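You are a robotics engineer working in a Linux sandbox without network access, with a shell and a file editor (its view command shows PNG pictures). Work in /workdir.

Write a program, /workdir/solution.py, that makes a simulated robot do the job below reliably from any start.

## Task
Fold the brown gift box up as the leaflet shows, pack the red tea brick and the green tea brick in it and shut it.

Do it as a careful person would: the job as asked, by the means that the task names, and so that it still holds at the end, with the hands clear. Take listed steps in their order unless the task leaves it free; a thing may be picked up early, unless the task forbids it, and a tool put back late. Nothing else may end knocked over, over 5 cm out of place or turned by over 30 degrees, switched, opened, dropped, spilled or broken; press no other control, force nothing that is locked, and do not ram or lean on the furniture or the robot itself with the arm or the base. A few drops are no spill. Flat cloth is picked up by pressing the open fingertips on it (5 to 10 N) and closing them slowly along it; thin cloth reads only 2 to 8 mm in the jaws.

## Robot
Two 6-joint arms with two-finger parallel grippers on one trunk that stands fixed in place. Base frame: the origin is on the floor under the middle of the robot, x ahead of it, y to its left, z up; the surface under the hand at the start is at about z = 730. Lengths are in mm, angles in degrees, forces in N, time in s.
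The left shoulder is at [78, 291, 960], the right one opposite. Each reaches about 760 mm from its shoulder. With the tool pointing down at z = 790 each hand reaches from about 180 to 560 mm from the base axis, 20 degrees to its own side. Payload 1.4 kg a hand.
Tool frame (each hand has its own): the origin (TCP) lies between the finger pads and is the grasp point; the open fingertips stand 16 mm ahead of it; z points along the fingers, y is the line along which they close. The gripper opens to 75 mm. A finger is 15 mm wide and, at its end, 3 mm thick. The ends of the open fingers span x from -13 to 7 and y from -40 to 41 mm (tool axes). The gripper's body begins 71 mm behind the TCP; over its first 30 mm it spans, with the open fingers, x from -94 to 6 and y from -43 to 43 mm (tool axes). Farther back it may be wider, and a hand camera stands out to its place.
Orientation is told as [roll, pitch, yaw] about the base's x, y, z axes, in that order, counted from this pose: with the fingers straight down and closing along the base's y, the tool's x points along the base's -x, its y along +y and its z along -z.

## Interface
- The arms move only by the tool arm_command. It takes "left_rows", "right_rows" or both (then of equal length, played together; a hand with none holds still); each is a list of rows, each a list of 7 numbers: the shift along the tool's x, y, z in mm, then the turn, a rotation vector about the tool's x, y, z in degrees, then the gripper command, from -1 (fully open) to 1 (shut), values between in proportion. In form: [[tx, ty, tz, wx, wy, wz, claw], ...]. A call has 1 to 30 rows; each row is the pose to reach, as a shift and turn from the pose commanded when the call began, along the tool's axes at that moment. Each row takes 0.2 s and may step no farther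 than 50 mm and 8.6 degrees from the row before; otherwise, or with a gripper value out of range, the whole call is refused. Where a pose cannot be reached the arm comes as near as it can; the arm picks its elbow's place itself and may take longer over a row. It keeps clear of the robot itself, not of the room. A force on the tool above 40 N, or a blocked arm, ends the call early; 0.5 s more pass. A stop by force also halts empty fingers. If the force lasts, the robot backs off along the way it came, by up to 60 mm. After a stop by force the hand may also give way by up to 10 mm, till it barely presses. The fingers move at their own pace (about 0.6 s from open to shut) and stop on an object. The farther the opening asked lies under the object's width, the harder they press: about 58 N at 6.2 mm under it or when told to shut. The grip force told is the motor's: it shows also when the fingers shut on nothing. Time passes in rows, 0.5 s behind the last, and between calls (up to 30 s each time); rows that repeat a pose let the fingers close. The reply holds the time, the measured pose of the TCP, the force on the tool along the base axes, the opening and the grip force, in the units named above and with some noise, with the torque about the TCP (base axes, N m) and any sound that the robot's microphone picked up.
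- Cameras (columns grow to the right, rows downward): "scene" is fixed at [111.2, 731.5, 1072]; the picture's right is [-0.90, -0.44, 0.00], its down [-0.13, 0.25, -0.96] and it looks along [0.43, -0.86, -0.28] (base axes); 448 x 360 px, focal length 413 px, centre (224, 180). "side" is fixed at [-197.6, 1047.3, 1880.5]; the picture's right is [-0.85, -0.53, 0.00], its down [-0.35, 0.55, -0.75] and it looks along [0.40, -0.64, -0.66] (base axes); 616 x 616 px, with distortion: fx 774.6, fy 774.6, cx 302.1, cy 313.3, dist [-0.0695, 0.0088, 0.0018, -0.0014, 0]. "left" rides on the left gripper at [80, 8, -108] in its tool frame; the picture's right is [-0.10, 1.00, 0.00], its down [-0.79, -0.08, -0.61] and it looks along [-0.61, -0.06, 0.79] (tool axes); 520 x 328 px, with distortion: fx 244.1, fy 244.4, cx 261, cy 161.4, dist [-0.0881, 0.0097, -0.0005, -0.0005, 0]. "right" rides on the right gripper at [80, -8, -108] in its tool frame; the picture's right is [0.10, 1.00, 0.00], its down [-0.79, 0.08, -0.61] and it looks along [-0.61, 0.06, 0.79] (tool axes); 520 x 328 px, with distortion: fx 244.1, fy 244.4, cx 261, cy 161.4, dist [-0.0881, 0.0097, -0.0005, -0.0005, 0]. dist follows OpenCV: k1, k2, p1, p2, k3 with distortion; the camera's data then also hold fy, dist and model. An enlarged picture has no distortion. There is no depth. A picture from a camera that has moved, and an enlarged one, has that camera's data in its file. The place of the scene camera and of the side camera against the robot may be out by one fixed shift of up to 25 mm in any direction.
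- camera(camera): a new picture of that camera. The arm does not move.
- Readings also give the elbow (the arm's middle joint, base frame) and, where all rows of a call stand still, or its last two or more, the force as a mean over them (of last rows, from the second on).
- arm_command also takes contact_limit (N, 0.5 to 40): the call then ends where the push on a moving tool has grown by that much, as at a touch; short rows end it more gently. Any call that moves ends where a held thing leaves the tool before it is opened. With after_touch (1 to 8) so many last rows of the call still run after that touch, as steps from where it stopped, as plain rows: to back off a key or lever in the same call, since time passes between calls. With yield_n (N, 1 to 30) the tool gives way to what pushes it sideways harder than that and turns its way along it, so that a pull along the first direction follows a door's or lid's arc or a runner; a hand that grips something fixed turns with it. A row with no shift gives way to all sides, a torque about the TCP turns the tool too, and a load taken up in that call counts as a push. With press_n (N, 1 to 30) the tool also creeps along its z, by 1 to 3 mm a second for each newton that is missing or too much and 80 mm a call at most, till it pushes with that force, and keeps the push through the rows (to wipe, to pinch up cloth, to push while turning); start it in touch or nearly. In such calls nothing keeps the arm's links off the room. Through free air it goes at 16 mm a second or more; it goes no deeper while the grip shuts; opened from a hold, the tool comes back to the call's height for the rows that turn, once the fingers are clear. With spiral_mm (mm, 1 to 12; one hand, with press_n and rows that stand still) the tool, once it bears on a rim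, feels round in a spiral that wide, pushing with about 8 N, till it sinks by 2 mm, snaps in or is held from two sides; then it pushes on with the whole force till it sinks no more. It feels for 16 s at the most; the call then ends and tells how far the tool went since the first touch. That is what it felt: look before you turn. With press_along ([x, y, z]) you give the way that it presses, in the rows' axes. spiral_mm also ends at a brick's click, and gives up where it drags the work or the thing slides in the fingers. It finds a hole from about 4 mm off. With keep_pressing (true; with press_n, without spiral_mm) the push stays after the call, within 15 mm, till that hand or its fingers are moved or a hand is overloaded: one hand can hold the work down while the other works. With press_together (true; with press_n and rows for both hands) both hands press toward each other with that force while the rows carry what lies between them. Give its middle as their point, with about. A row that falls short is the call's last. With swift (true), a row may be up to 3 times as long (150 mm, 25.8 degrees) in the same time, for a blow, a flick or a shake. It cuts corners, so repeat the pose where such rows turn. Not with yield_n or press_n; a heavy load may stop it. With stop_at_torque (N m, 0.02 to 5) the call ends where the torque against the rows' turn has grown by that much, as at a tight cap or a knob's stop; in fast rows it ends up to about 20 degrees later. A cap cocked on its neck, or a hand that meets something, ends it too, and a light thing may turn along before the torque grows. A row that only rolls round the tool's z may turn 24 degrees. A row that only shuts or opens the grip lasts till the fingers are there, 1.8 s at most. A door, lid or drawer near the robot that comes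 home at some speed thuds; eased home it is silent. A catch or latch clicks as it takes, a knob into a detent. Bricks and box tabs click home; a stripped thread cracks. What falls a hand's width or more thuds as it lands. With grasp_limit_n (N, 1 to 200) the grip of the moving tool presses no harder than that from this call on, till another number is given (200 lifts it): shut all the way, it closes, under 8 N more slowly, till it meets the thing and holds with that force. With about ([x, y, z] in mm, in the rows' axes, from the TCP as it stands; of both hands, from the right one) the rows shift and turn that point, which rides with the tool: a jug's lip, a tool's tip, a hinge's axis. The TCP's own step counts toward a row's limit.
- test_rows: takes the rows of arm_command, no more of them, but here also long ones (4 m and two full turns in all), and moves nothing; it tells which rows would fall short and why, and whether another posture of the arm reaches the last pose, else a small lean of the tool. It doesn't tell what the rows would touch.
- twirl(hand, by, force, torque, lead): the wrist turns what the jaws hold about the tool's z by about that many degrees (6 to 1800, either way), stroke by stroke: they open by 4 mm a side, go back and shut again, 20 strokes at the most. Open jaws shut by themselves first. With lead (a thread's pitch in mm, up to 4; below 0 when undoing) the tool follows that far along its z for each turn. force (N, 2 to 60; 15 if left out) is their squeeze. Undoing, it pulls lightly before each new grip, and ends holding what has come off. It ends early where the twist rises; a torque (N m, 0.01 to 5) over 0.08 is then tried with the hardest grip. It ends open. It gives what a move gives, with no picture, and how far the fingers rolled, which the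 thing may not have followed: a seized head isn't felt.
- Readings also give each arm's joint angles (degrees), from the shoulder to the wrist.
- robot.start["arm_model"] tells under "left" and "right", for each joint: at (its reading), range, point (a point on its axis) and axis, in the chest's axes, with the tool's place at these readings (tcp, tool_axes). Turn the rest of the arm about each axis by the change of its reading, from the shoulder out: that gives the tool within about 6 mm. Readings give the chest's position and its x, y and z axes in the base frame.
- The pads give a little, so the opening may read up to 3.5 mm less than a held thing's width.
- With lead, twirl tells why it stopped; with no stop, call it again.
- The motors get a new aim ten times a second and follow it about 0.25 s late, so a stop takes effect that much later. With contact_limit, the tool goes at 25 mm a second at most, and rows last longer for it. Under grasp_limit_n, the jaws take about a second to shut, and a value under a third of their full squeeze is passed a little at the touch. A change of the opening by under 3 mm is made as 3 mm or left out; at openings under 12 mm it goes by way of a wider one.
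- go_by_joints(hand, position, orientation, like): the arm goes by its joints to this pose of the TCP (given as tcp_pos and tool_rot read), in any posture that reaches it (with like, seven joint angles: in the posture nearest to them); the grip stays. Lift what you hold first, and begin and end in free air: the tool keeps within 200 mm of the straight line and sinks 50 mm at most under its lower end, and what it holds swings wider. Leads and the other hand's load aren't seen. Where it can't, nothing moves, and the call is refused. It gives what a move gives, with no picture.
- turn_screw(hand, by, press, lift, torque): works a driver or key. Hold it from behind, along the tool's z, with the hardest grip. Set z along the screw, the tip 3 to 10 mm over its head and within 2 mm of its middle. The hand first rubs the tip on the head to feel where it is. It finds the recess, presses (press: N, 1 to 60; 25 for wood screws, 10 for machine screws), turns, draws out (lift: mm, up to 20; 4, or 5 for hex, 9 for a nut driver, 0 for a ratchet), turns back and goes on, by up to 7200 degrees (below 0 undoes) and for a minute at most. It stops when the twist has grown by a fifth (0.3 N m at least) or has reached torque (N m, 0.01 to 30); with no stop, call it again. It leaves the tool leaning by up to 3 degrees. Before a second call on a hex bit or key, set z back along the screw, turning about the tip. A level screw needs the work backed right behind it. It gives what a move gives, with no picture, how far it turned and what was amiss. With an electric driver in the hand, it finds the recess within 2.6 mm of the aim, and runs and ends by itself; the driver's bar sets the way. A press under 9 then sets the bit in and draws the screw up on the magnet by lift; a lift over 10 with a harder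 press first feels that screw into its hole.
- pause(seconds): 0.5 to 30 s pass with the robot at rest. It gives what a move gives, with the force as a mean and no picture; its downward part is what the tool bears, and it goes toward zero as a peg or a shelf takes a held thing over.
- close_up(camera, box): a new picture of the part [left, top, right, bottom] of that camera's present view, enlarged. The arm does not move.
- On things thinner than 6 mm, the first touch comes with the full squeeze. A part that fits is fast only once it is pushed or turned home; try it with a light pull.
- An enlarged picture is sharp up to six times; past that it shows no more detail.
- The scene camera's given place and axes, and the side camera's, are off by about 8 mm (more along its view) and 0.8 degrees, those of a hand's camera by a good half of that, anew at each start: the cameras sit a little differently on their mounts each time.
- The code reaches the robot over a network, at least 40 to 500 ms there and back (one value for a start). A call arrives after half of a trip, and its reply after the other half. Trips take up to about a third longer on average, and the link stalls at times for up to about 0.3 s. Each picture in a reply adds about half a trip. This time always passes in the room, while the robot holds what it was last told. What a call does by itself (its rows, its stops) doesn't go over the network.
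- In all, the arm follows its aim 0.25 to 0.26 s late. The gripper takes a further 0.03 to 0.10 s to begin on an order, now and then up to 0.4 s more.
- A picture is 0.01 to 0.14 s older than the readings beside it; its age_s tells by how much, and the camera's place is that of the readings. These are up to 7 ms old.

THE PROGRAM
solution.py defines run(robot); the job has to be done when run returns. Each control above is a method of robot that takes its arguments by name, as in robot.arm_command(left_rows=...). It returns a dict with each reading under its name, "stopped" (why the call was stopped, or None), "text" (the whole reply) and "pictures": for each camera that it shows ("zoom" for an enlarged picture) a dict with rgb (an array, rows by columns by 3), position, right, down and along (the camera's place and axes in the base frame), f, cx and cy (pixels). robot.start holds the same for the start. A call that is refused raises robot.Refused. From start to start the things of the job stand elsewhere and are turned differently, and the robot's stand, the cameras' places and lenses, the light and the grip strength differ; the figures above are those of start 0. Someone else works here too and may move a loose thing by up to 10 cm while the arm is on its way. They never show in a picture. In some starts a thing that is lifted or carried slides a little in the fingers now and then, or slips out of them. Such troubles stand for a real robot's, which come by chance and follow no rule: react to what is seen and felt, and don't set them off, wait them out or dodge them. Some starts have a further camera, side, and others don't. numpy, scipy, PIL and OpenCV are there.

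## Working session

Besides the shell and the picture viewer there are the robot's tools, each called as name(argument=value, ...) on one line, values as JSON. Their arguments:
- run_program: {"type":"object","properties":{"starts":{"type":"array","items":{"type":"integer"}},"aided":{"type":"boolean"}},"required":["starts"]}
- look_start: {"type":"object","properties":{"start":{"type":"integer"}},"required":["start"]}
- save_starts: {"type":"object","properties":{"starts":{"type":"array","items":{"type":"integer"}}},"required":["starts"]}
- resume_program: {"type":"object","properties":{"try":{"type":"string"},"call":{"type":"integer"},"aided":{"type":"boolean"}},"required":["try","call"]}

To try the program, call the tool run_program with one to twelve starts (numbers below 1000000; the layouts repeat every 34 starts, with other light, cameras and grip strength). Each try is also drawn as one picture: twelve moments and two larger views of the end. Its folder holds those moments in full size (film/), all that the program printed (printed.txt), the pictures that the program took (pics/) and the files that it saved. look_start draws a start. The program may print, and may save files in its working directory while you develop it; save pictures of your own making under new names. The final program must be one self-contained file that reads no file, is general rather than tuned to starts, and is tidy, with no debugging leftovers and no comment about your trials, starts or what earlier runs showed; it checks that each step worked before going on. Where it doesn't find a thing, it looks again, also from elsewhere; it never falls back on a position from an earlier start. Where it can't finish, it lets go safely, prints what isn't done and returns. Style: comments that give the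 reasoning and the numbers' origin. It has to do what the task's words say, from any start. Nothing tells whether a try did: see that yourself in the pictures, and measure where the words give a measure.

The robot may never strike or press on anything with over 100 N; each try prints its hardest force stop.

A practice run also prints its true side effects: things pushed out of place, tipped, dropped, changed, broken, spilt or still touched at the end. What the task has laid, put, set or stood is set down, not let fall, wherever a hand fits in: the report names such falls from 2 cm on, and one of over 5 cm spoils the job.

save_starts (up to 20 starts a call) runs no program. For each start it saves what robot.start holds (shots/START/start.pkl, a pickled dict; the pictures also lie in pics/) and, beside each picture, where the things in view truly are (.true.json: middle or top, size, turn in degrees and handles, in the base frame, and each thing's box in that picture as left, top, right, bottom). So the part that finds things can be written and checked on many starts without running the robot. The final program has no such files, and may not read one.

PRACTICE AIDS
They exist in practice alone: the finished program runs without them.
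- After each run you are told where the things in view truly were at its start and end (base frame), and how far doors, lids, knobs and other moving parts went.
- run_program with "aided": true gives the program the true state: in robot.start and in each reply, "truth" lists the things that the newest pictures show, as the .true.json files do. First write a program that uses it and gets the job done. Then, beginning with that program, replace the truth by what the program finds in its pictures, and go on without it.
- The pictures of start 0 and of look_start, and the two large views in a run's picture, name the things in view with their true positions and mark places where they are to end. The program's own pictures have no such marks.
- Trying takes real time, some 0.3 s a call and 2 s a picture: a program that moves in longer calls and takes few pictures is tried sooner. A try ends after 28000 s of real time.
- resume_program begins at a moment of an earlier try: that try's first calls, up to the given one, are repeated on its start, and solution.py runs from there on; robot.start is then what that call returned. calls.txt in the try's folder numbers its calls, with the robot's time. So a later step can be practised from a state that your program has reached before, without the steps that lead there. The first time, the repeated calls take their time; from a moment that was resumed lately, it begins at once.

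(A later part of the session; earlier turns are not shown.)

```bash
cd /workdir; sed -n 400,750p src/f_work.py
```

```text
            world.expect(name, angle, 6)
        self.go(clamped(-12, 4), (clamped(-12, 4), 36), clamped(-12, 4),
                *[self.placed(crease.tool(*tip)) for tip in ((-34, 25, -5), (-30, 80, 0))], step=12, loose=True, grasp_limit_n=200)
        rig.look(self.hand, self.shapes)
        self.let_up()
        st('front up')
        if world.angle('wall top') + world.angle('inner wall') < 40:
            raise Again('the fold at the top of the front wall is not creased')


class FrontRoll(Work):
    """Stands the front wall up with the outer finger and rolls the inner wall down with the inner one."""
    name = 'tabs'
    LEAN, WIDE = -42, 64

    def __init__(self):
        creases = [Crease(FRONT, flip, lean) for flip in (1, -1) for lean in (0, -10, 10, -20, 20)]
        self.stances = [Stance([self.behind(c, 10, 20), self.behind(c, 90)] + [self.at(c, 100)[0], c.tool(4, 3, 0)],
                               45, abs(c.lean) / 4, crease=c) for c in creases]
        self.holds = holding_stances((45, 30), 0) + holding_stances((45, -30), 0)
        self.shapes = front_shapes([90], [81], [99]) + front_shapes((14, 30, 45, 60), (35, 55), (14, 40, 65))

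    def behind(self, crease, angle, back=0):
        """The pose with the outer finger behind the top of the front wall."""
        tip = on_panel(angle, 31, -1.4) if angle > 90 + self.LEAN else (
            on_panel(angle, 39, -1.4) + 8 * vec(-sin(self.LEAN), -cos(self.LEAN)))
        return crease.tool(tip[0] - back, max(tip[1], 2.5), self.LEAN, -self.WIDE / 2)

    @staticmethod
    def at(crease, turn):
        """Pose and opening with the inner wall turned so far from straight up, the front wall upright."""
        top = min(turn - 12, 88)
        y, z = (vec(0, 40.4) + 6.7 * vec(sin(top), cos(top)) + np.interp(turn, (90, 135), (25, 30)) * vec(sin(turn), cos(turn))
                + CARD / 2 * vec(-cos(turn), sin(turn)))
        roll = np.interp(turn, (62, 90, 135), (-42, -27, -6))
        width = (y + CARD / 2) / cos(roll)
        return crease.tool(y, z, roll, width / 2), width

    def do(self):
        rig, world, crease, stop = self.rig, self.world, self.stance.crease, 15

        def outer():
            return crease.where(self.tool(), -rig.width(self.hand) / 2)

        def behind(angle, force):
            return self.placed(shifted(self.behind(crease, angle), felt), force * X)

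        def at(turn):
            M, width = self.at(crease, turn)
            force = np.interp(turn, (62, 95, 150), (stop - 2, 8, 6)), 0, -np.interp(turn, (62, 95, 180), (0, 6, 3))
            return self.placed(shifted(M, felt), force), width

        self.hold_down(22)
        rig.travel(self.hand, self.placed(crease.tool(-58, 60, self.LEAN, -self.WIDE / 2)), self.WIDE)
        rig.look(self.hand, self.shapes)
        clicks = rig.clicks
        felt = self.touch(crease.tool(-54, 2, self.LEAN, -self.WIDE / 2)) * Z
        first = world.angle('front wall')
        self.go(*[behind(angle, stop * angle / 90) for angle in np.linspace(first, 90, 9)], step=6, hold=4)
        st('stood', stop, f1(outer()), f1(felt))
        self.go(at(62), hold=2)
        st('ready', f1(crease.where(self.tool(), rig.width(self.hand) / 2)), f1(outer()))
        for first in (65, 105):
            self.go(*map(at, np.linspace(first, first + 30, 6)), step=4, turn=3, hold=0, loose=True)
            st(f'turn{first + 30}', f1(crease.where(self.tool(), rig.width(self.hand) / 2)), f1(outer()))

        def down(width, force):
            return self.placed(shifted(crease.tool(-1.4, CARD, 0, -width / 2), felt), (6, 0, -force))

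        self.go((down(30, 8), 30), step=3, hold=2, loose=True)
        st('down', f1(crease.where(self.tool(), rig.width(self.hand) / 2)), f1(outer()))
        self.go(down(30, 3), (down(26, 3), 0), down(9, 3), step=2.5, hold=5, grasp_limit_n=50)
        st('squeezed', f1(outer()))
        self.go((self.placed(crease.tool(3, 10, 0)), 40), hold=2, loose=True, grasp_limit_n=200)
        st('opened')
        self.go(self.placed(crease.tool(3, 60, 0)), step=15, loose=True)
        for name, angle in self.shapes[0].items():
            world.expect(name, angle, 3)
        rig.look(self.hand, self.shapes)
        for y in (4.5, 7, 2):  # the wall top lies between -1.4 and 8.1
            if rig.clicks >= clicks + 2 or world.angle('front wall') < 80:
                break
            top = crease.tool(y, 42, 0)
            self.go((self.placed(shifted(top, 12 * Z)), 0))
            top = shifted(top, self.touch(top) * Z)
            self.go(self.placed(top, -24 * Z), step=2.5, hold=3)
            st('pressed')
            self.go(self.placed(shifted(top, 20 * Z)), step=10)
        self.let_up()
        st('rolled')
        if world.angle('front wall') < 80:
            raise Again('the front wall does not lock')


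BACK = planar(66.7, 0, 90)


class Lid(Work):
    """What raising the back wall and shutting the lid have in common: a push on the lid's outer face."""
    creases = [Crease(BACK, flip, lean) for flip in (1, -1) for lean in (0, -10, 10, -20, 20)]
    wall, turn = 0, 0  # the back wall's angle at rest, and the lid's against the table

    def point(self, turn, reach, off=0.0):
        """(y, z) of a point `reach` along the lid, which has turned so far from lying flat.

        The back wall has the longer lever, so it stands upright when the lid is 20 degrees past that.
        """
        wall = np.interp(turn, (self.turn, max(110, self.turn + 50)), (self.wall, 90))
        return on_panel(wall, 39) + on_panel(turn, reach, off) - on_panel(0, 0)

    def behind(self, crease, turn, back=0.0):
        """The pose with the shut fingers behind the lid's end."""
        if turn < 65:  # the lid's end rides on the finger's back, which thickens by 0.17 mm for each mm
            end = self.point(turn, 122.6, -1.4)
            under = np.clip((end[1] - 7) / sin(55), 0, 30)
            tip = end + under * vec(cos(55), -sin(55)) - (2.5 + 0.17 * under) * vec(sin(55), cos(55))
        else:
            tip = self.point(turn, 92, -np.interp(turn, (65, 180), (4.5, 2.7)))
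        return crease.tool(tip[0] - back, max(tip[1], 4), -35)

    def pushing(self, turn, force=2):
        """2 N near the lid's end make the crease's moment."""
        return self.placed(self.behind(self.stance.crease, turn), force * vec(-sin(turn), 0, cos(turn)))

    def note_angles(self):
        self.wall = self.world.angle('back wall')
        self.turn = self.wall + self.world.angle('lid')

    def get_behind(self):
        self.note_angles()
        self.rig.travel(self.hand, self.placed(shifted(self.behind(self.stance.crease, self.turn, 45), 25 * Z)), 0, clear=25)
        self.rig.look(self.hand, self.shapes)
        self.note_angles()
        self.go(self.placed(self.behind(self.stance.crease, self.turn, 25)), step=12)


class BackUp(Lid):
    """Lifts the lid by its flap, gets a finger under it, and pushes till the back wall stands."""
    name = 'back wall'
    shapes = [{'back wall': wall, 'lid': lid} for wall in (0, 10, 20, 32, 43) for lid in (0, 8, 25, 45)]

    def __init__(self):
        self.stances = [Stance([self.on_flap(c, 0), self.on_flap(c, 42), self.behind(c, 12, 45), self.behind(c, 55),
                                self.behind(c, 112)], 20, abs(c.lean) / 4, crease=c) for c in self.creases]
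        self.holds = holding_stances((-10, 25), 180, True) + holding_stances((-10, -25), 180, True)

    def on_flap(self, crease, turn, up=14):
        """The pose with the flap between the jaws; it stands about 65 degrees off the lid."""
        roll = -20 + 0.76 * turn
        return crease.tool(*(self.point(turn, 122.6) + up * vec(sin(roll), cos(roll))), roll)

    def lift(self):
        rig, crease = self.rig, self.stance.crease
        self.wall = self.turn = 0
        rig.travel(self.hand, self.placed(self.on_flap(crease, 0, 55)), 34)
        rig.look(self.hand)
        self.go(self.placed(self.on_flap(crease, 0)), step=12)
        self.grip_card(45)
        self.go(*[self.placed(self.on_flap(crease, turn), 1.5 * Z) for turn in np.linspace(5, 42, 8)], step=12, hold=10)
        st('lifted')
        *lowering, low = (self.placed(self.on_flap(crease, turn)) for turn in (32, 22, 14))
        self.go(*lowering, low, (low, 34), low, low, self.placed(self.on_flap(crease, 14, 60)), loose=True, grasp_limit_n=200)
        self.world.expect('back wall', 10, 4)
        self.world.expect('lid', 4, 3)
        st('let go')

    def do(self):
        rig, world, crease = self.rig, self.world, self.stance.crease
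        self.hold_down(15)
        self.note_angles()
        if self.turn < 9:
            self.lift()
        self.get_behind()
        if self.turn < 7:
            raise Again('the lid still lies flat')
        self.go(*map(self.pushing, np.linspace(self.turn, 114, 18)), step=14, hold=6)
        st('stands')
        self.go(*map(self.pushing, np.linspace(112, 55, 8)), self.placed(self.behind(crease, 55, 40)), hold=0)
        world.expect('back wall', 43, 5)
        world.expect('lid', 8, 4)
        rig.look(self.hand, self.shapes)
        self.let_up()
        st('back up')
        if world.angle('back wall') < 30:  # an ear has stood in its way
            rig.done -= {side + ' back ear' for side in HANDS}
            raise Again('the back wall has not come upright')


class Shut(Lid):
    """One hand leans the lid over and pins the box; the other takes the lid's end in its open jaws and tucks it in.

    Its outer fingertip folds the flap and its inner one keeps the lid down. Only the flap's spring against
    the inner wall holds the lid shut, so the flap is folded no farther than it must be to go in.
    """
    name = 'lid'
    ROLL, DEPTH, WIDTH = -45, 19, 21  # the front hand's lean, how far from the flap's crease it bears, its opening
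    shapes = [{'back wall': wall, 'lid': lid, 'lid flap': flap} for wall, lid, flap in (
        (87, 93, 85), (86, 89, 89), (86, 84, 94), (43, 8, 56), (48, 25, 58), (52, 44, 60), (52, 58, 62))]

    def __init__(self):
        self.stances = [Stance([self.behind(c, 55, 45), self.behind(c, 95), self.behind(c, 150), self.on_ridge(),
                                self.on_ridge()], 0, abs(c.lean) / 4, crease=c) for c in self.creases]
        creases = [Crease(FRONT, flip, lean) for flip in (1, -1) for lean in (0, -12, 12)]
        self.holds = [Stance([self.on_wall(c), shifted(self.on_wall(c), vec(-20, 0, 40)), self.thumb(c, 142, 55),
                              self.thumb(c, 156, 55), self.astride(c, 46, -30)], 0, abs(c.lean) / 6, crease=c) for c in creases]

    @staticmethod
    def gap(balls, hold_balls):
        """The two hands pass their poses in step."""
        return min(gap_between(a, b) for a, b in zip(balls, hold_balls))

    def on_wall(self, crease):
        return crease.tool(3, 41.8, self.ROLL, -2.5)

    @staticmethod
    def on_ridge(up=0, back=0):
        """The pose that rests the slanted edge of the fingers' fin on the ridge between back wall and lid."""
        axes = HALF_TURN[:3, :3] @ DOWN
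        return pose(axes, vec(67.5 + back, 0, 41.3 + up) - axes @ vec(-24, 0, -3.5))

    def thumb(self, crease, turn, flap, back=0):
        """The pose with the outer fingertip on the flap, when the lid's root has given `back` mm."""
        slant = 270 - turn - flap
        y, z = (vec(133.3 + back, 40.4) + 122.6 * vec(cos(turn), sin(turn)) - self.DEPTH * vec(sin(slant), cos(slant))
                + (CARD / 2 + 1.3) * vec(-cos(slant), sin(slant)) - 1.3 * vec(sin(self.ROLL), cos(self.ROLL)))
        return crease.tool(y, z, self.ROLL, -self.WIDTH / 2 - 1.3)

    def astride(self, crease, z, roll):
        """The pose with the outer fingertip over the wall top and the inner one over the lid."""
        return crease.tool(3, z, roll, -self.WIDTH / 2)

    def do(self):
        rig, world, front, crease, flap_side = self.rig, self.world, OTHER[self.hand], self.stance.crease, self.hold.crease
        rest = world.angle('lid flap')

        def thumb(turn, flap):
            """The pose that the readings should show, and the push that makes the crease's 0.095 N m."""
            folded = np.clip((flap - rest) / (100 - rest), 0, 1)
            M = world.box() @ self.thumb(flap_side, turn, flap, -2.3 + 5.3 * folded)
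            push = world.box()[:3, :3] @ (vec(-cos(turn), 0, -sin(turn)) * 95 / self.DEPTH * folded)
            return shifted(M, 0.8 * (push - M[:3, 2] * (push @ M[:3, 2]))), push

        def pushing(turn, flap):
            return shifted(loaded(front, *thumb(turn, flap)), offset)

        def note(tag):
            st(tag, f1(crease.where(self.tool())), f1(flap_side.where(inv(world.box()) @ rig.true(front), -self.WIDTH / 2)))

        self.hold_down(18)
        self.get_behind()
        self.go(*map(self.pushing, np.linspace(self.turn, 145, 16)), self.pushing(150, 0), step=14)
        note('leaning')
        world.expect('back wall', 90, 2)
        world.expect('lid', 60, 4)
        self.let_up()
        rig.go(front, (shifted(thumb(140, rest)[0], 10 * Z), self.WIDTH))
        rig.look(front)
        rig.go(front, thumb(144, rest)[0], step=8)
        offset = rig.settle(front, thumb(144, rest)[0])
        rig.go(front, *[pushing(turn, rest) for turn in (148, 152, 156)], step=5)
        note('taken')
        self.go(shifted(rig.aim(self.hand), 10 * Z), self.placed(self.behind(crease, 150, 80)), self.placed(self.on_ridge(60)))
        rig.look(self.hand)
        self.go(self.placed(self.on_ridge(10)), step=12)
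        behind = rig.settle(self.hand, self.placed(self.on_ridge(10)))
        self.go(shifted(self.placed(self.on_ridge(), (-4, 0, -17)), behind), step=3, hold=2)
        note('ridge')
        for _ in range(3):
            missing = 21 - rig.force(self.hand)[2]
            if missing < 3:
                break
            self.go(shifted(rig.aim(self.hand), -min(missing / 2, 5) * Z), step=3, hold=2)
            note('ridge')
        world.loosen(Tracker.BOX, 4, 1.5)
        world.expect('lid', 66, 3)
        rig.look(front)
        note('placed')
        behind = rig.aim(self.hand)[:3, 3] - self.placed(self.on_ridge(), (-4, 0, -20))[:3, 3]

        def pin(forward):
            return shifted(self.placed(self.on_ridge(), (-forward, 0, -20)), behind)

        for turn, flap, forward in ((156, 70, 6), (158, 85, 7), (159, 96, 8), (160, 106, 8), (165, 107, 8), (169.5, 105, 8)):
            rig.go(front, pushing(turn, flap), step=2, hold=2, beside=pin(forward))
            note(f'turn{turn}')
        over = world.box() @ self.astride(flap_side, 44, -30)
        rig.go(front, shifted(loaded(front, over, -2 * Z), offset), step=2, turn=2, hold=2, beside=pin(4))
        note('released')
        self.go(self.placed(self.on_ridge(10)), step=3, hold=0)
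        self.go(self.placed(self.on_ridge(70, 110)))
        for name, angle in self.shapes[0].items():
            world.expect(name, angle, 2)
        for _ in range(3):
            down = world.box() @ self.astride(flap_side, 43, 3)
            rig.go(front, *[shifted(loaded(front, down, -force * Z), offset) for force in (3, 10)], step=3, turn=3, hold=10)
            note('pressed')
            rig.go(front, shifted(down, 15 * Z), step=4, hold=0)
            rig.go(front, shifted(down, world.box()[:3, :3] @ (-70, 0, 80)), hold=10)
            world.loosen(Tracker.BOX, 5, 2)
            rig.look(front, self.shapes)
            self.note_angles()
            st('shut', self.turn)
            if self.turn > 176:
                return
            if self.turn < 160:  # the flap is not in
                break
            rig.go(front, world.box() @ self.astride(flap_side, 75, 3))
        raise Again('the lid does not stay shut')


class Handle(Work):
    """Slides the box over the table by one of its standing sides."""
    name = 'moving the box'

    def __init__(self, sides):
        self.stances = []
        for side, x, flip, lean in itertools.product(sides, (0, -20, 20), (1, -1), (0, -15, 15)):
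            crease = Crease(planar(x, 81.5 * SIGN[side], 90 + 90 * SIGN[side]), flip, lean)
            grasp = crease.tool(-1, 18, -3)
            fin = carry(grasp, np.linspace((-6, 0, TIP), (-51.5, 0, -33), 20))
            if abs(fin[fin[:, 2] < 46, 0]).max() < 48:  # clear of the ears
                self.stances.append(Stance([grasp, crease.tool(-3, 70, -3)], 30, abs(lean) / 5))

    def plan(self, way, far):
        """The hand and stance that take the box farthest along the way, and that part of the way."""
        def rated(hand, stance):
            margin = np.minimum.accumulate(margins(hand, stance, way, far)[0])
            count = (margin > ENOUGH).sum()
            return count, margin[max(count - 1, 0)], hand, stance

        count, _, hand, stance = max(itertools.starmap(rated, itertools.product(HANDS, self.stances)), key=lambda r: r[:2])
        return hand, stance, way[:count]

    def do(self, way):
        rig, world = self.rig, self.world
        grasp, above = self.stance.poses
        rig.travel(self.hand, self.placed(above), 36)
        rig.look(self.hand)
        self.go(self.placed(grasp), step=12)
        self.grip_card(45)
        held = inv(world.box()) @ rig.true(self.hand)
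        try:
            self.go(*[box @ grasp for box in way], step=14, turn=4, hold=2)
        finally:
            box = rig.true(self.hand) @ inv(held)
            world.x[Tracker.BOX] = *box[:2, 3], heading(box)
            world.loosen(Tracker.BOX, 5, 2)
        here = rig.true(self.hand)
        self.go((here, 30), here, here, self.placed(above), step=15, loose=True, grasp_limit_n=200)
        rig.look(self.hand)
        st('moved')
```

```bash
cd /workdir; cat dev/dry.py dev/dbg.py dev/mk.sh; cat src/g_pack.py
```

```text
"""kinematic dry run of the whole job on the saved layouts: python3 dev/dry.py 0 1 2 ..."""
import sys,pickle,glob,time,os
os.environ['OMP_NUM_THREADS']=os.environ['OPENBLAS_NUM_THREADS']='1'
exec(''.join(open(f).read() for f in sorted(glob.glob('/workdir/src/[a-h]_*.py'))))
exec(open('/workdir/dev/off.py').read().split('def truth_of')[1].split('import os')[0].join(['import json\ndef truth_of','']))
LAY=pickle.load(open('/workdir/dev/layouts.pkl','rb'))
f1=f0=lambda v:'['+' '.join('%.0f'%x for x in v)+']'; ab=lambda k:''.join(w[0] for w in k.split()).upper()
V=os.environ.get('V'); out=[]
def log(*a):
    s=' '.join(map(str,a))
    if V: print(s)
    if a[0]=='WORK': out.append(f'{ab(a[1])}{a[2][0]}{a[3]}')
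    elif a[0]=='move': out.append(f'>{a[3]}{a[4]}'+(f'/{a[2]}' if a[2]<21 else ''))
    elif a[0] in ('STUCK','  route','  brick trouble'): out.append('!'+s.strip())
    elif a[0]=='  pack plan': out.append(f'({a[1]:.0f})')
def st(*a):
    if a[0]=='AGAIN': out.append('!'+' '.join(a[1:]))
def snap(v): pass
def mark(n):
    r=Dev.robot
    if r.worst[0]<2 or r.worst[1]<22 or r.worst[2]<0: out.append('{s%.0f g%.0f r%.0f}'%tuple(r.worst))
    r.worst=[99,999,999]
class Dev: pass
class Fake:
    class Refused(Exception): pass
    def __init__(s,n):
        s.start=pickle.load(open(f'/workdir/shots/{n}/start.pkl','rb')); s.t=0; s.calls=0; s.worst=[99,999,999]
        s.M={h:pose(Rotation.from_euler('xyz',s.start[h+'_tool_rot'],degrees=True).as_matrix()@DOWN,s.start[h+'_tcp_pos']) for h in HANDS}
        s.w={h:75 for h in HANDS}; s.limit=200; s.stay={h:None for h in HANDS}
    def reply(s,text=''):
        r=dict(time=s.t,text=text,stopped=None)
        for h in HANDS:
            r[h+'_tcp_pos']=s.M[h][:3,3].tolist(); r[h+'_tool_rot']=Rotation.from_matrix(s.M[h][:3,:3]@DOWN.T).as_euler('xyz',degrees=True).tolist()
            r[h+'_gripper_width']=s.w[h]; r[h+'_ft_force']=[0,0,25]
        return r
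    def pause(s,seconds): s.t+=seconds+.5; return s.reply()
    def arm_command(s,grasp_limit_n=None,**k):
        s.calls+=1; base=dict(s.M); n=len(next(iter(k.values()))); s.t+=1.2+.2*n
        for i in range(n):
            new=dict(s.M)
            for h in HANDS:
                if h+'_rows' in k:
                    r=k[h+'_rows'][i]; new[h]=base[h]@pose(from_rotvec(np.radians(r[3:6])),r[:3]); d=inv(s.M[h])@new[h]
                    assert np.linalg.norm(d[:3,3])<50 and np.degrees(np.linalg.norm(rotvec(d[:3,:3])))<8.6, 'row too long'
                    w=(1-r[6])*37.5
                    if w>0: s.stay[h]=None
                    elif grasp_limit_n and grasp_limit_n<200 and s.stay[h] is None: s.stay[h]={12.5:s.w[h],35:47}.get(grasp_limit_n,2)
                    s.w[h]=w if s.stay[h] is None else s.stay[h]
            B={h:arm_balls(h,new[h],s.w[h]) for h in HANDS}
            slack=min(B[h][0] for h in HANDS); gap=gap_between(B['left'][1],B['right'][1]); room=min(room_gap(B[h][1],Dev.rig.far) for h in HANDS)
            s.worst=[min(a,b) for a,b in zip(s.worst,(slack,gap,room))]
            if slack<-3 or gap<0: return s.reply(f'out of reach, approached as far as the arm can: row {i+1} (slack {slack:.0f} gap {gap:.0f} short by 9 mm and 9 degrees)')
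            s.M=new
        return s.reply()
Rig.look=lambda s,v,shapes=():1
Rig.picture=lambda s,v:None
Rig.last_picture=None
def see_brick(rig,p,colour):
    return Dev.bricks[colour] if rig.bricks.get(colour) is None else rig.bricks[colour]
def overlook(rig,h,shapes=()):
    for hand in HANDS: rig.travel(hand,tool_at((290,190*SIGN[hand],980),rot(Z,-15*SIGN[hand])@DOWN),OPEN)
_survey=survey
def survey(rig):
    Dev.rig=rig; rig.bricks={}; tr=truth_of(Dev.n); b=tr['box']
    Dev.bricks={c:planar(*tr[c+' tea brick']['centre'][:2],tr[c+' tea brick']['yaw']+90,TABLE) for c in BRICK_HAND}
    overlook(rig,0); rig.world.x[:3]=*b['centre'][:2],b['yaw']+90
    corners=carry(rig.world.box(),box_corners({})); rig.near,rig.far=corners[:,0].min(),corners[:,0].max()+10
    rig.bricks=dict(Dev.bricks); out.append(f'{f0(wrap(rig.world.x[:3]*(0,0,1))+rig.world.x[:3]*(1,1,0))} n{rig.near:.0f} f{rig.far:.0f}')
if __name__=='__main__':
  for n in map(int,sys.argv[1:]):
    Dev.n=n; Dev.robot=Fake(n); out.clear(); t0=time.process_time()
    run(Dev.robot); print(n,' '.join(out),f'T{Dev.robot.t:.0f} c{Dev.robot.calls} cpu{time.process_time()-t0:.0f}',flush=True)


# ---- development harness
import pickle, copy, sys, os, time, resource
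WALL = float(open('/workdir/dev/wall.txt').read())
LOG = open('log.txt', 'a')
def log(*a):
    print(*a, file=LOG); LOG.flush()
f1 = lambda v: '[' + ' '.join('%.1f' % x for x in v) + ']'
f0 = lambda v: '[' + ' '.join('%.0f' % x for x in v) + ']'
ab = lambda k: ''.join(w[0] for w in k.split()).upper() if k != 'lid' else 'LID'
T0 = time.time()
class Dev:
    truth = {}; calls = 0; rig = None; saved = []; shown = {}
class OutOfTime(Exception): pass
class Proxy:
    def __init__(s, robot):
        s._r = robot; s.start = robot.start; s.Refused = robot.Refused; s.note(robot.start)
    def note(s, r):
        for t in r.get('truth', []): Dev.truth[t['name'].replace('brown gift box', 'box').replace('box ', '')] = t
        if 'left_tcp_pos' in r:
            extra = [l[:160] for l in r['text'].split('\n') if l and not l.startswith(('time', 'left_', 'right_', 'chest', 'left joints', 'right joints')) and 'as much as was asked' not in l and 'stops so far' not in l]
            if extra and Dev.calls: log('  #', Dev.calls, extra)
        return r
    def __getattr__(s, name):
        def call(**k):
            if time.time() > WALL: log('WALL', Dev.calls); raise OutOfTime()
            r = getattr(s._r, name)(**k); Dev.calls += 1
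            return s.note(r)
        return call
def st(tag, *more):
    rig = Dev.rig; w = rig.world; tr = Dev.truth; s = ''
    for h in HANDS:
        if rig.read(h)[2, 3] < 830 and abs(rig.read(h)[1, 3]) < 410 or rig.width(h) < 70:
            s += f" {h[0]}:F{f0(w.box()[:3, :3].T @ rig.force(h))} w{rig.width(h)} g{rig.reply[h + '_grasp_force']:.0f}"
    if 'box' in tr:
        b = tr['box']; now = {k: t['now'] for k, t in tr.items() if 'now' in t}
        s += f" B{f0(b['centre'][:2])}{wrap(b['yaw'] + 90):.0f}{' tilt%d' % b['tilt'] if b['tilt'] else ''}"
        s += ''.join(f" {ab(k)}={a:.0f}" for k, a in now.items() if abs(a - Dev.shown.get(k, 0)) > 0.7); Dev.shown.update({k: a for k, a in now.items() if abs(a - Dev.shown.get(k, 0)) > 0.7})
    log(f"{tag} c{Dev.calls} t{rig.reply['time']:.0f}" + s, *more)
def snap(v): Dev.rig.robot.camera(camera=v)
_look = Rig.look
def look(self, viewer, *a, **k):
    w = self.world; tr = Dev.truth; met = -1
    try:
        met = _look(self, viewer, *a, **k)
    finally:
        off = ''.join(f" {ab(n)}={w.angle(n):.0f}/{tr[n]['now']:.0f}" for n in HINGES if n in tr and abs(w.angle(n) - tr[n]['now']) > 4)
        log(f"  look {viewer} c{Dev.calls} met{met:.2f} box{f1(w.x[:3])} err{f1(w.x[Tracker.VIEWER[viewer]])}{off}")
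    return met
Rig.look = look
_picture = Rig.picture
def picture(self, viewer):
    p = _picture(self, viewer); os.makedirs('seen', exist_ok=True)
    pickle.dump(dict(x=self.world.x, P=self.world.P, tint=self.tint[viewer], place=p.place, pivot=p.pivot, hidden=np.packbits(p.hidden), viewer=viewer, truth=Dev.truth), open(f'seen_{Dev.calls:04d}.pkl', 'wb'))
    return p
Rig.picture = picture
def mark(name, **more):
    """a moment that a later try can resume from"""
    rig = Dev.rig
    Dev.saved.append(dict(name=name, calls=Dev.calls, time=rig.reply['time'], truth=dict(Dev.truth), x=rig.world.x.copy(), P=rig.world.P.copy(), more=more,
                          rig=copy.deepcopy({k: v for k, v in rig.__dict__.items() if k not in ('robot', 'world', 'last_picture')})))
    pickle.dump(Dev.saved, open('marks.pkl', 'wb')); log(f'== mark {name} call {Dev.calls} t{rig.reply["time"]:.0f} wall{time.time() - T0:.0f} cpu{time.process_time():.0f} mb{resource.getrusage(0).ru_maxrss >> 10}')
def begin(robot):
    """the rig, fresh or as it was at the mark of an earlier try that this try resumes; and that mark's name"""
    import glob
    rig = Dev.rig = _Rig.__new__(_Rig)
    t = robot.start.get('time', 0)
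    if t:
        for f in sorted(glob.glob('/workdir/runs/*/marks.pkl'), reverse=True):
            marks = pickle.load(open(f, 'rb'))
            hit = [i for i, m in enumerate(marks) if abs(m['time'] - t) < 1.0 and np.allclose(m['rig']['reply']['left_tcp_pos'] + m['rig']['reply']['right_tcp_pos'], robot.start['left_tcp_pos'] + robot.start['right_tcp_pos'], atol=3)]
            if hit:
                m = marks[hit[-1]]; Dev.saved = marks[:hit[-1] + 1]; Dev.truth.update(m['truth']); rig.__init__(Proxy(robot)); Dev.calls = m['calls']
                rig.__dict__.update(copy.deepcopy(m['rig'])); rig.world.x, rig.world.P = m['x'].copy(), m['P'].copy(); rig.wanted = dict(rig.command); Dev.shown.clear()
                log('resumed', f, m['name']); return rig, m['name']
        raise RuntimeError('no mark at %s' % t)
    rig.__init__(Proxy(robot))
    return rig, None

_run, _Rig = run, Rig
def run(robot):
    global Rig, survey
    rig, at = begin(robot)
    Rig = lambda robot: rig
    if at:
        survey = lambda rig: None; rig.done = set(rig.done); rig.deadline = robot.start['time'] + PATIENCE
    try: _run(robot)
    except OutOfTime: pass
# usage: mk.sh MINUTES  (wall-clock limit of the next run, from now)
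cd /workdir; echo $(( $(date +%s) + 60 * ${1:-45} )) > dev/wall.txt; cat src/[a-h]_*.py dev/dbg.py > solution.py; python3 -m py_compile solution.py


# ---------------------------------------------------------------- the bricks
BRICK_HAND = {'red': 'left', 'green': 'right'}
GRASPS = [Stance([tool_at((0, 0, z), rot(Y, lean) @ DOWN) for z in (7, 70)], OPEN, abs(lean) / 5)
          for lean in (0, -12, 12, -24, 24)]
BRICK_RIM = np.array([(x, y, 0) for x in (-42, -21, 0, 21, 42) for y in (-24, 24)], float)


def see_brick(rig, pictures, colour):
    """The brick's pose from the picture that shows it best, or None. The leaflet's drawings lie beyond `far`."""
    fits = [fit_brick(picture, rig.world.camera(picture), hull, TABLE + 1)
            for picture in pictures for hull in picture.bricks[colour]]
    log('  brick', colour, [(f0(M[:2, 3]), round(heading(M)), round(float(misfit), 1)) for M, misfit in fits])
    fits = [(M, misfit) for M, misfit in fits if misfit < 4 and 120 < M[0, 3] < rig.far]
    return min(fits, key=lambda fit: fit[1])[0] if fits else None


def find_brick(rig, colour):
    """Looks for a brick from high above, over one part of the table after the other."""
    hand = BRICK_HAND[colour]
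    for x, y, turn in ((290, 300, 0), (290, 420, 25), (290, 150, -20), (380, 300, 0), (230, 300, 0)):
        rig.travel(hand, tool_at((x, y * SIGN[hand], 960), rot(Z, turn * SIGN[hand]) @ DOWN), OPEN)
        seen = see_brick(rig, [rig.picture(hand), rig.picture('scene')], colour)
        if seen is not None:
            return seen
    raise Stuck(f'the {colour} brick is not in sight')


def bring_brick(rig, colour, plan, arrive=lambda place: place):
    """Carries a brick along the way that plan(brick) gives with the grasp, and sets it down at arrive(its end)."""
    hand = BRICK_HAND[colour]
    for _ in range(6):
        if rig.bricks[colour] is None:
            rig.bricks[colour] = find_brick(rig, colour)
        grasp, way = plan(rig.bricks[colour])
        rig.travel(hand, way[0] @ grasp.poses[1], OPEN)
        seen = rig.bricks[colour] = see_brick(rig, [rig.picture(hand)], colour)
        if seen is None:
            continue
        if abs(wrap(heading(seen) - heading(way[0]))) > 90:
            seen = seen @ HALF_TURN
        if np.linalg.norm(seen[:2, 3] - way[0][:2, 3]) > 25 or abs(wrap(heading(seen) - heading(way[0]))) > 15:
            continue
        rig.go(hand, seen @ shifted(grasp.poses[0], 28 * Z), seen @ grasp.poses[0], step=12)
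        rig.grip(hand, 0, 35)
        st('brick gripped')
        held = inv(seen) @ rig.true(hand)

        def holding():
            return abs(rig.width(hand) - BRICK[1]) < 6

        def set_down(place):
            goal = place @ held
            rig.go(hand, shifted(goal, (rig.aim(hand)[2, 3] - goal[2, 3]) * Z), shifted(goal, 8 * Z), step=10, hold=0)
            rig.go(hand, shifted(goal, -3 * Z), step=3, hold=2)
            st('set down')
            rig.bricks[colour] = place if holding() else None

        rig.bricks[colour] = None
        try:
            if holding():
                rig.go(hand, *(way[1:-1] @ held), step=25, turn=8)
            if holding():
                set_down(arrive(way[-1]))
        except Again as trouble:
            log('  brick trouble', trouble)
            if holding():  # it is taken back the way it came
                nearest = np.linalg.norm((way[:-1] @ held - rig.true(hand))[:, :2, 3], axis=1).argmin()
                rig.go(hand, *(way[max(nearest, 1):0:-1] @ held), step=20, turn=8)
                set_down(seen)
                raise
        here = rig.true(hand)
        rig.go(hand, (here, 60), here, here, shifted(here, 70 * Z), loose=True, grasp_limit_n=200)
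        if rig.bricks[colour] is not None:
            return
        log('  lost the brick')
        rig.bricks[colour] = see_brick(rig, [rig.picture(hand)], colour)
    raise Stuck(f'the {colour} brick cannot be carried')


def brick_way(start, corners, goal, height):
    """Brick poses from start by way of the corners to goal. It has turned before it is half way."""
    points = np.array([start[:2, 3], *corners, goal[:2, 3]])
    gone = np.r_[0, np.cumsum(np.linalg.norm(np.diff(points, axis=0), axis=1))]
    poses = []
    for t in np.linspace(0, 1, 25):
        x, y = (np.interp(t * gone[-1], gone, points[:, i]) for i in (0, 1))
        poses.append(pose(between(start, goal, min(1, 3 * t))[:3, :3], (x, y, TABLE + height(x, y))))
    return np.array([start, *poses, goal]), gone[-1]


class Park(Work):
    """Sets a brick aside, so that the box can be turned and the hands can lean beside it."""

    def __init__(self, colour):
        self.name, self.colour, self.hands, self.stances = f'room where the {colour} brick lay', colour, (BRICK_HAND[colour],), ()

    def plan(self, brick):
        rig, found = self.rig, []
        goal = planar(np.clip(400, rig.near + 60, rig.far - 60), 440 * SIGN[self.hand], 20 * SIGN[self.hand], TABLE)
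        for start, end in itertools.product((brick, brick @ HALF_TURN), (goal, goal @ HALF_TURN)):
            way = brick_way(start, [], end, lambda x, y: 14)[0]
            turn = abs(wrap(heading(end) - heading(start)))
            found += [(margins(self.hand, grasp, way[::3], rig.far)[0].min() - turn / 90, grasp, way) for grasp in GRASPS]
        return max(found, key=lambda option: option[0])[1:]

    def do(self):
        bring_brick(self.rig, self.colour, self.plan)


class Pack(Work):
    """Sets a brick down in its half of the box, lengthwise from front to back."""

    def __init__(self, colour):
        self.name, self.colour, self.hands = colour + ' tea brick', colour, (BRICK_HAND[colour],)
        self.stances = []
        # With its fin toward the raised lid, the hand must lean away from it to clear the wings.
        for turn, grasp in ((180, GRASPS[0]), (0, GRASPS[1]), (0, GRASPS[3])):
            place = planar(2, 33 * SIGN[self.hands[0]], turn, CARD)
            self.stances.append(Stance(place @ grasp.poses, 55, grasp.cost, place=place, grasp=grasp))

    def plan(self, brick):
        """The best grasp and way past the raised lid. It keeps low, so that a brick that slips doesn't fall far."""
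        rig, box = self.rig, self.world.box()
        card, other, found = cKDTree(self.world.rim()[0]), rig.balls(OTHER[self.hand]), []

        def low(x, y):
            x, y, _ = carry(inv(box), (x, y, 0))
            return np.interp(max(abs(x) - 67, abs(y) - 82), (65, 110), (49, 14))

        def high(x, y):
            return np.interp(np.hypot(*(vec(x, y) - brick[:2, 3])), (0, 60), (14, 175))

        routes = [([], low, 0), ([], high, 8)] + [
            (corners, low, 0) for y in (150, -150, 180, -180) for corners in ([(0, y)], [(230, y), (0, y)])]
        for stance, start, (corners, height, cost) in itertools.product(self.stances, (brick, brick @ HALF_TURN), routes):
            way, length = brick_way(start, [carry(box, (*c, 0))[:2] for c in corners], box @ stance.place, height)
            margin, balls = margins(self.hand, Stance(stance.grasp.poses[:1], 55), way, rig.far)
            rim = BRICK_RIM @ np.swapaxes(way[2:-1, :3, :3], 1, 2) + way[2:-1, None, :3, 3]
            gaps = ((card.query(balls[1:-1])[0] - RADII).min() / 2, gap_between(balls[:, 0], other).min() / 2,
                    2 * card.query(rim)[0].min(), (way[:, 0, 3].min() - rig.near + 20) / 4)
            found.append((min(margin.min(), *gaps, 8) - cost - length / 200 - stance.cost / 2, stance.grasp, way, corners, cost))
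        best = max(found, key=lambda option: option[0])
        log('  pack plan', round(best[0], 1), best[3:])
        return best[1:3]

    def arrive(self, place):
        """Into the box the brick goes by a fresh look."""
        in_box = inv(self.world.box()) @ place
        self.rig.look(self.hand)
        return self.world.box() @ in_box

    def do(self):
        rig, world = self.rig, self.world
        for _ in range(3):
            bring_brick(rig, self.colour, self.plan, self.arrive)
            rig.look(self.hand)
            seen = see_brick(rig, [rig.last_picture], self.colour)
            st('packed')
            if seen is None:  # the walls or the fingers hide too much of it; it was let go on the base
                return
            rig.bricks[self.colour] = seen
            rim = carry(inv(world.box()) @ seen, BRICK_RIM) * (1, SIGN[self.hand], 1)
            if -56 < rim[:, 0].min() and rim[:, 0].max() < 64 and 0 < rim[:, 1].min() and rim[:, 1].max() < 73:
                return
        raise Stuck(f'the {self.name} does not lie in its place')
```

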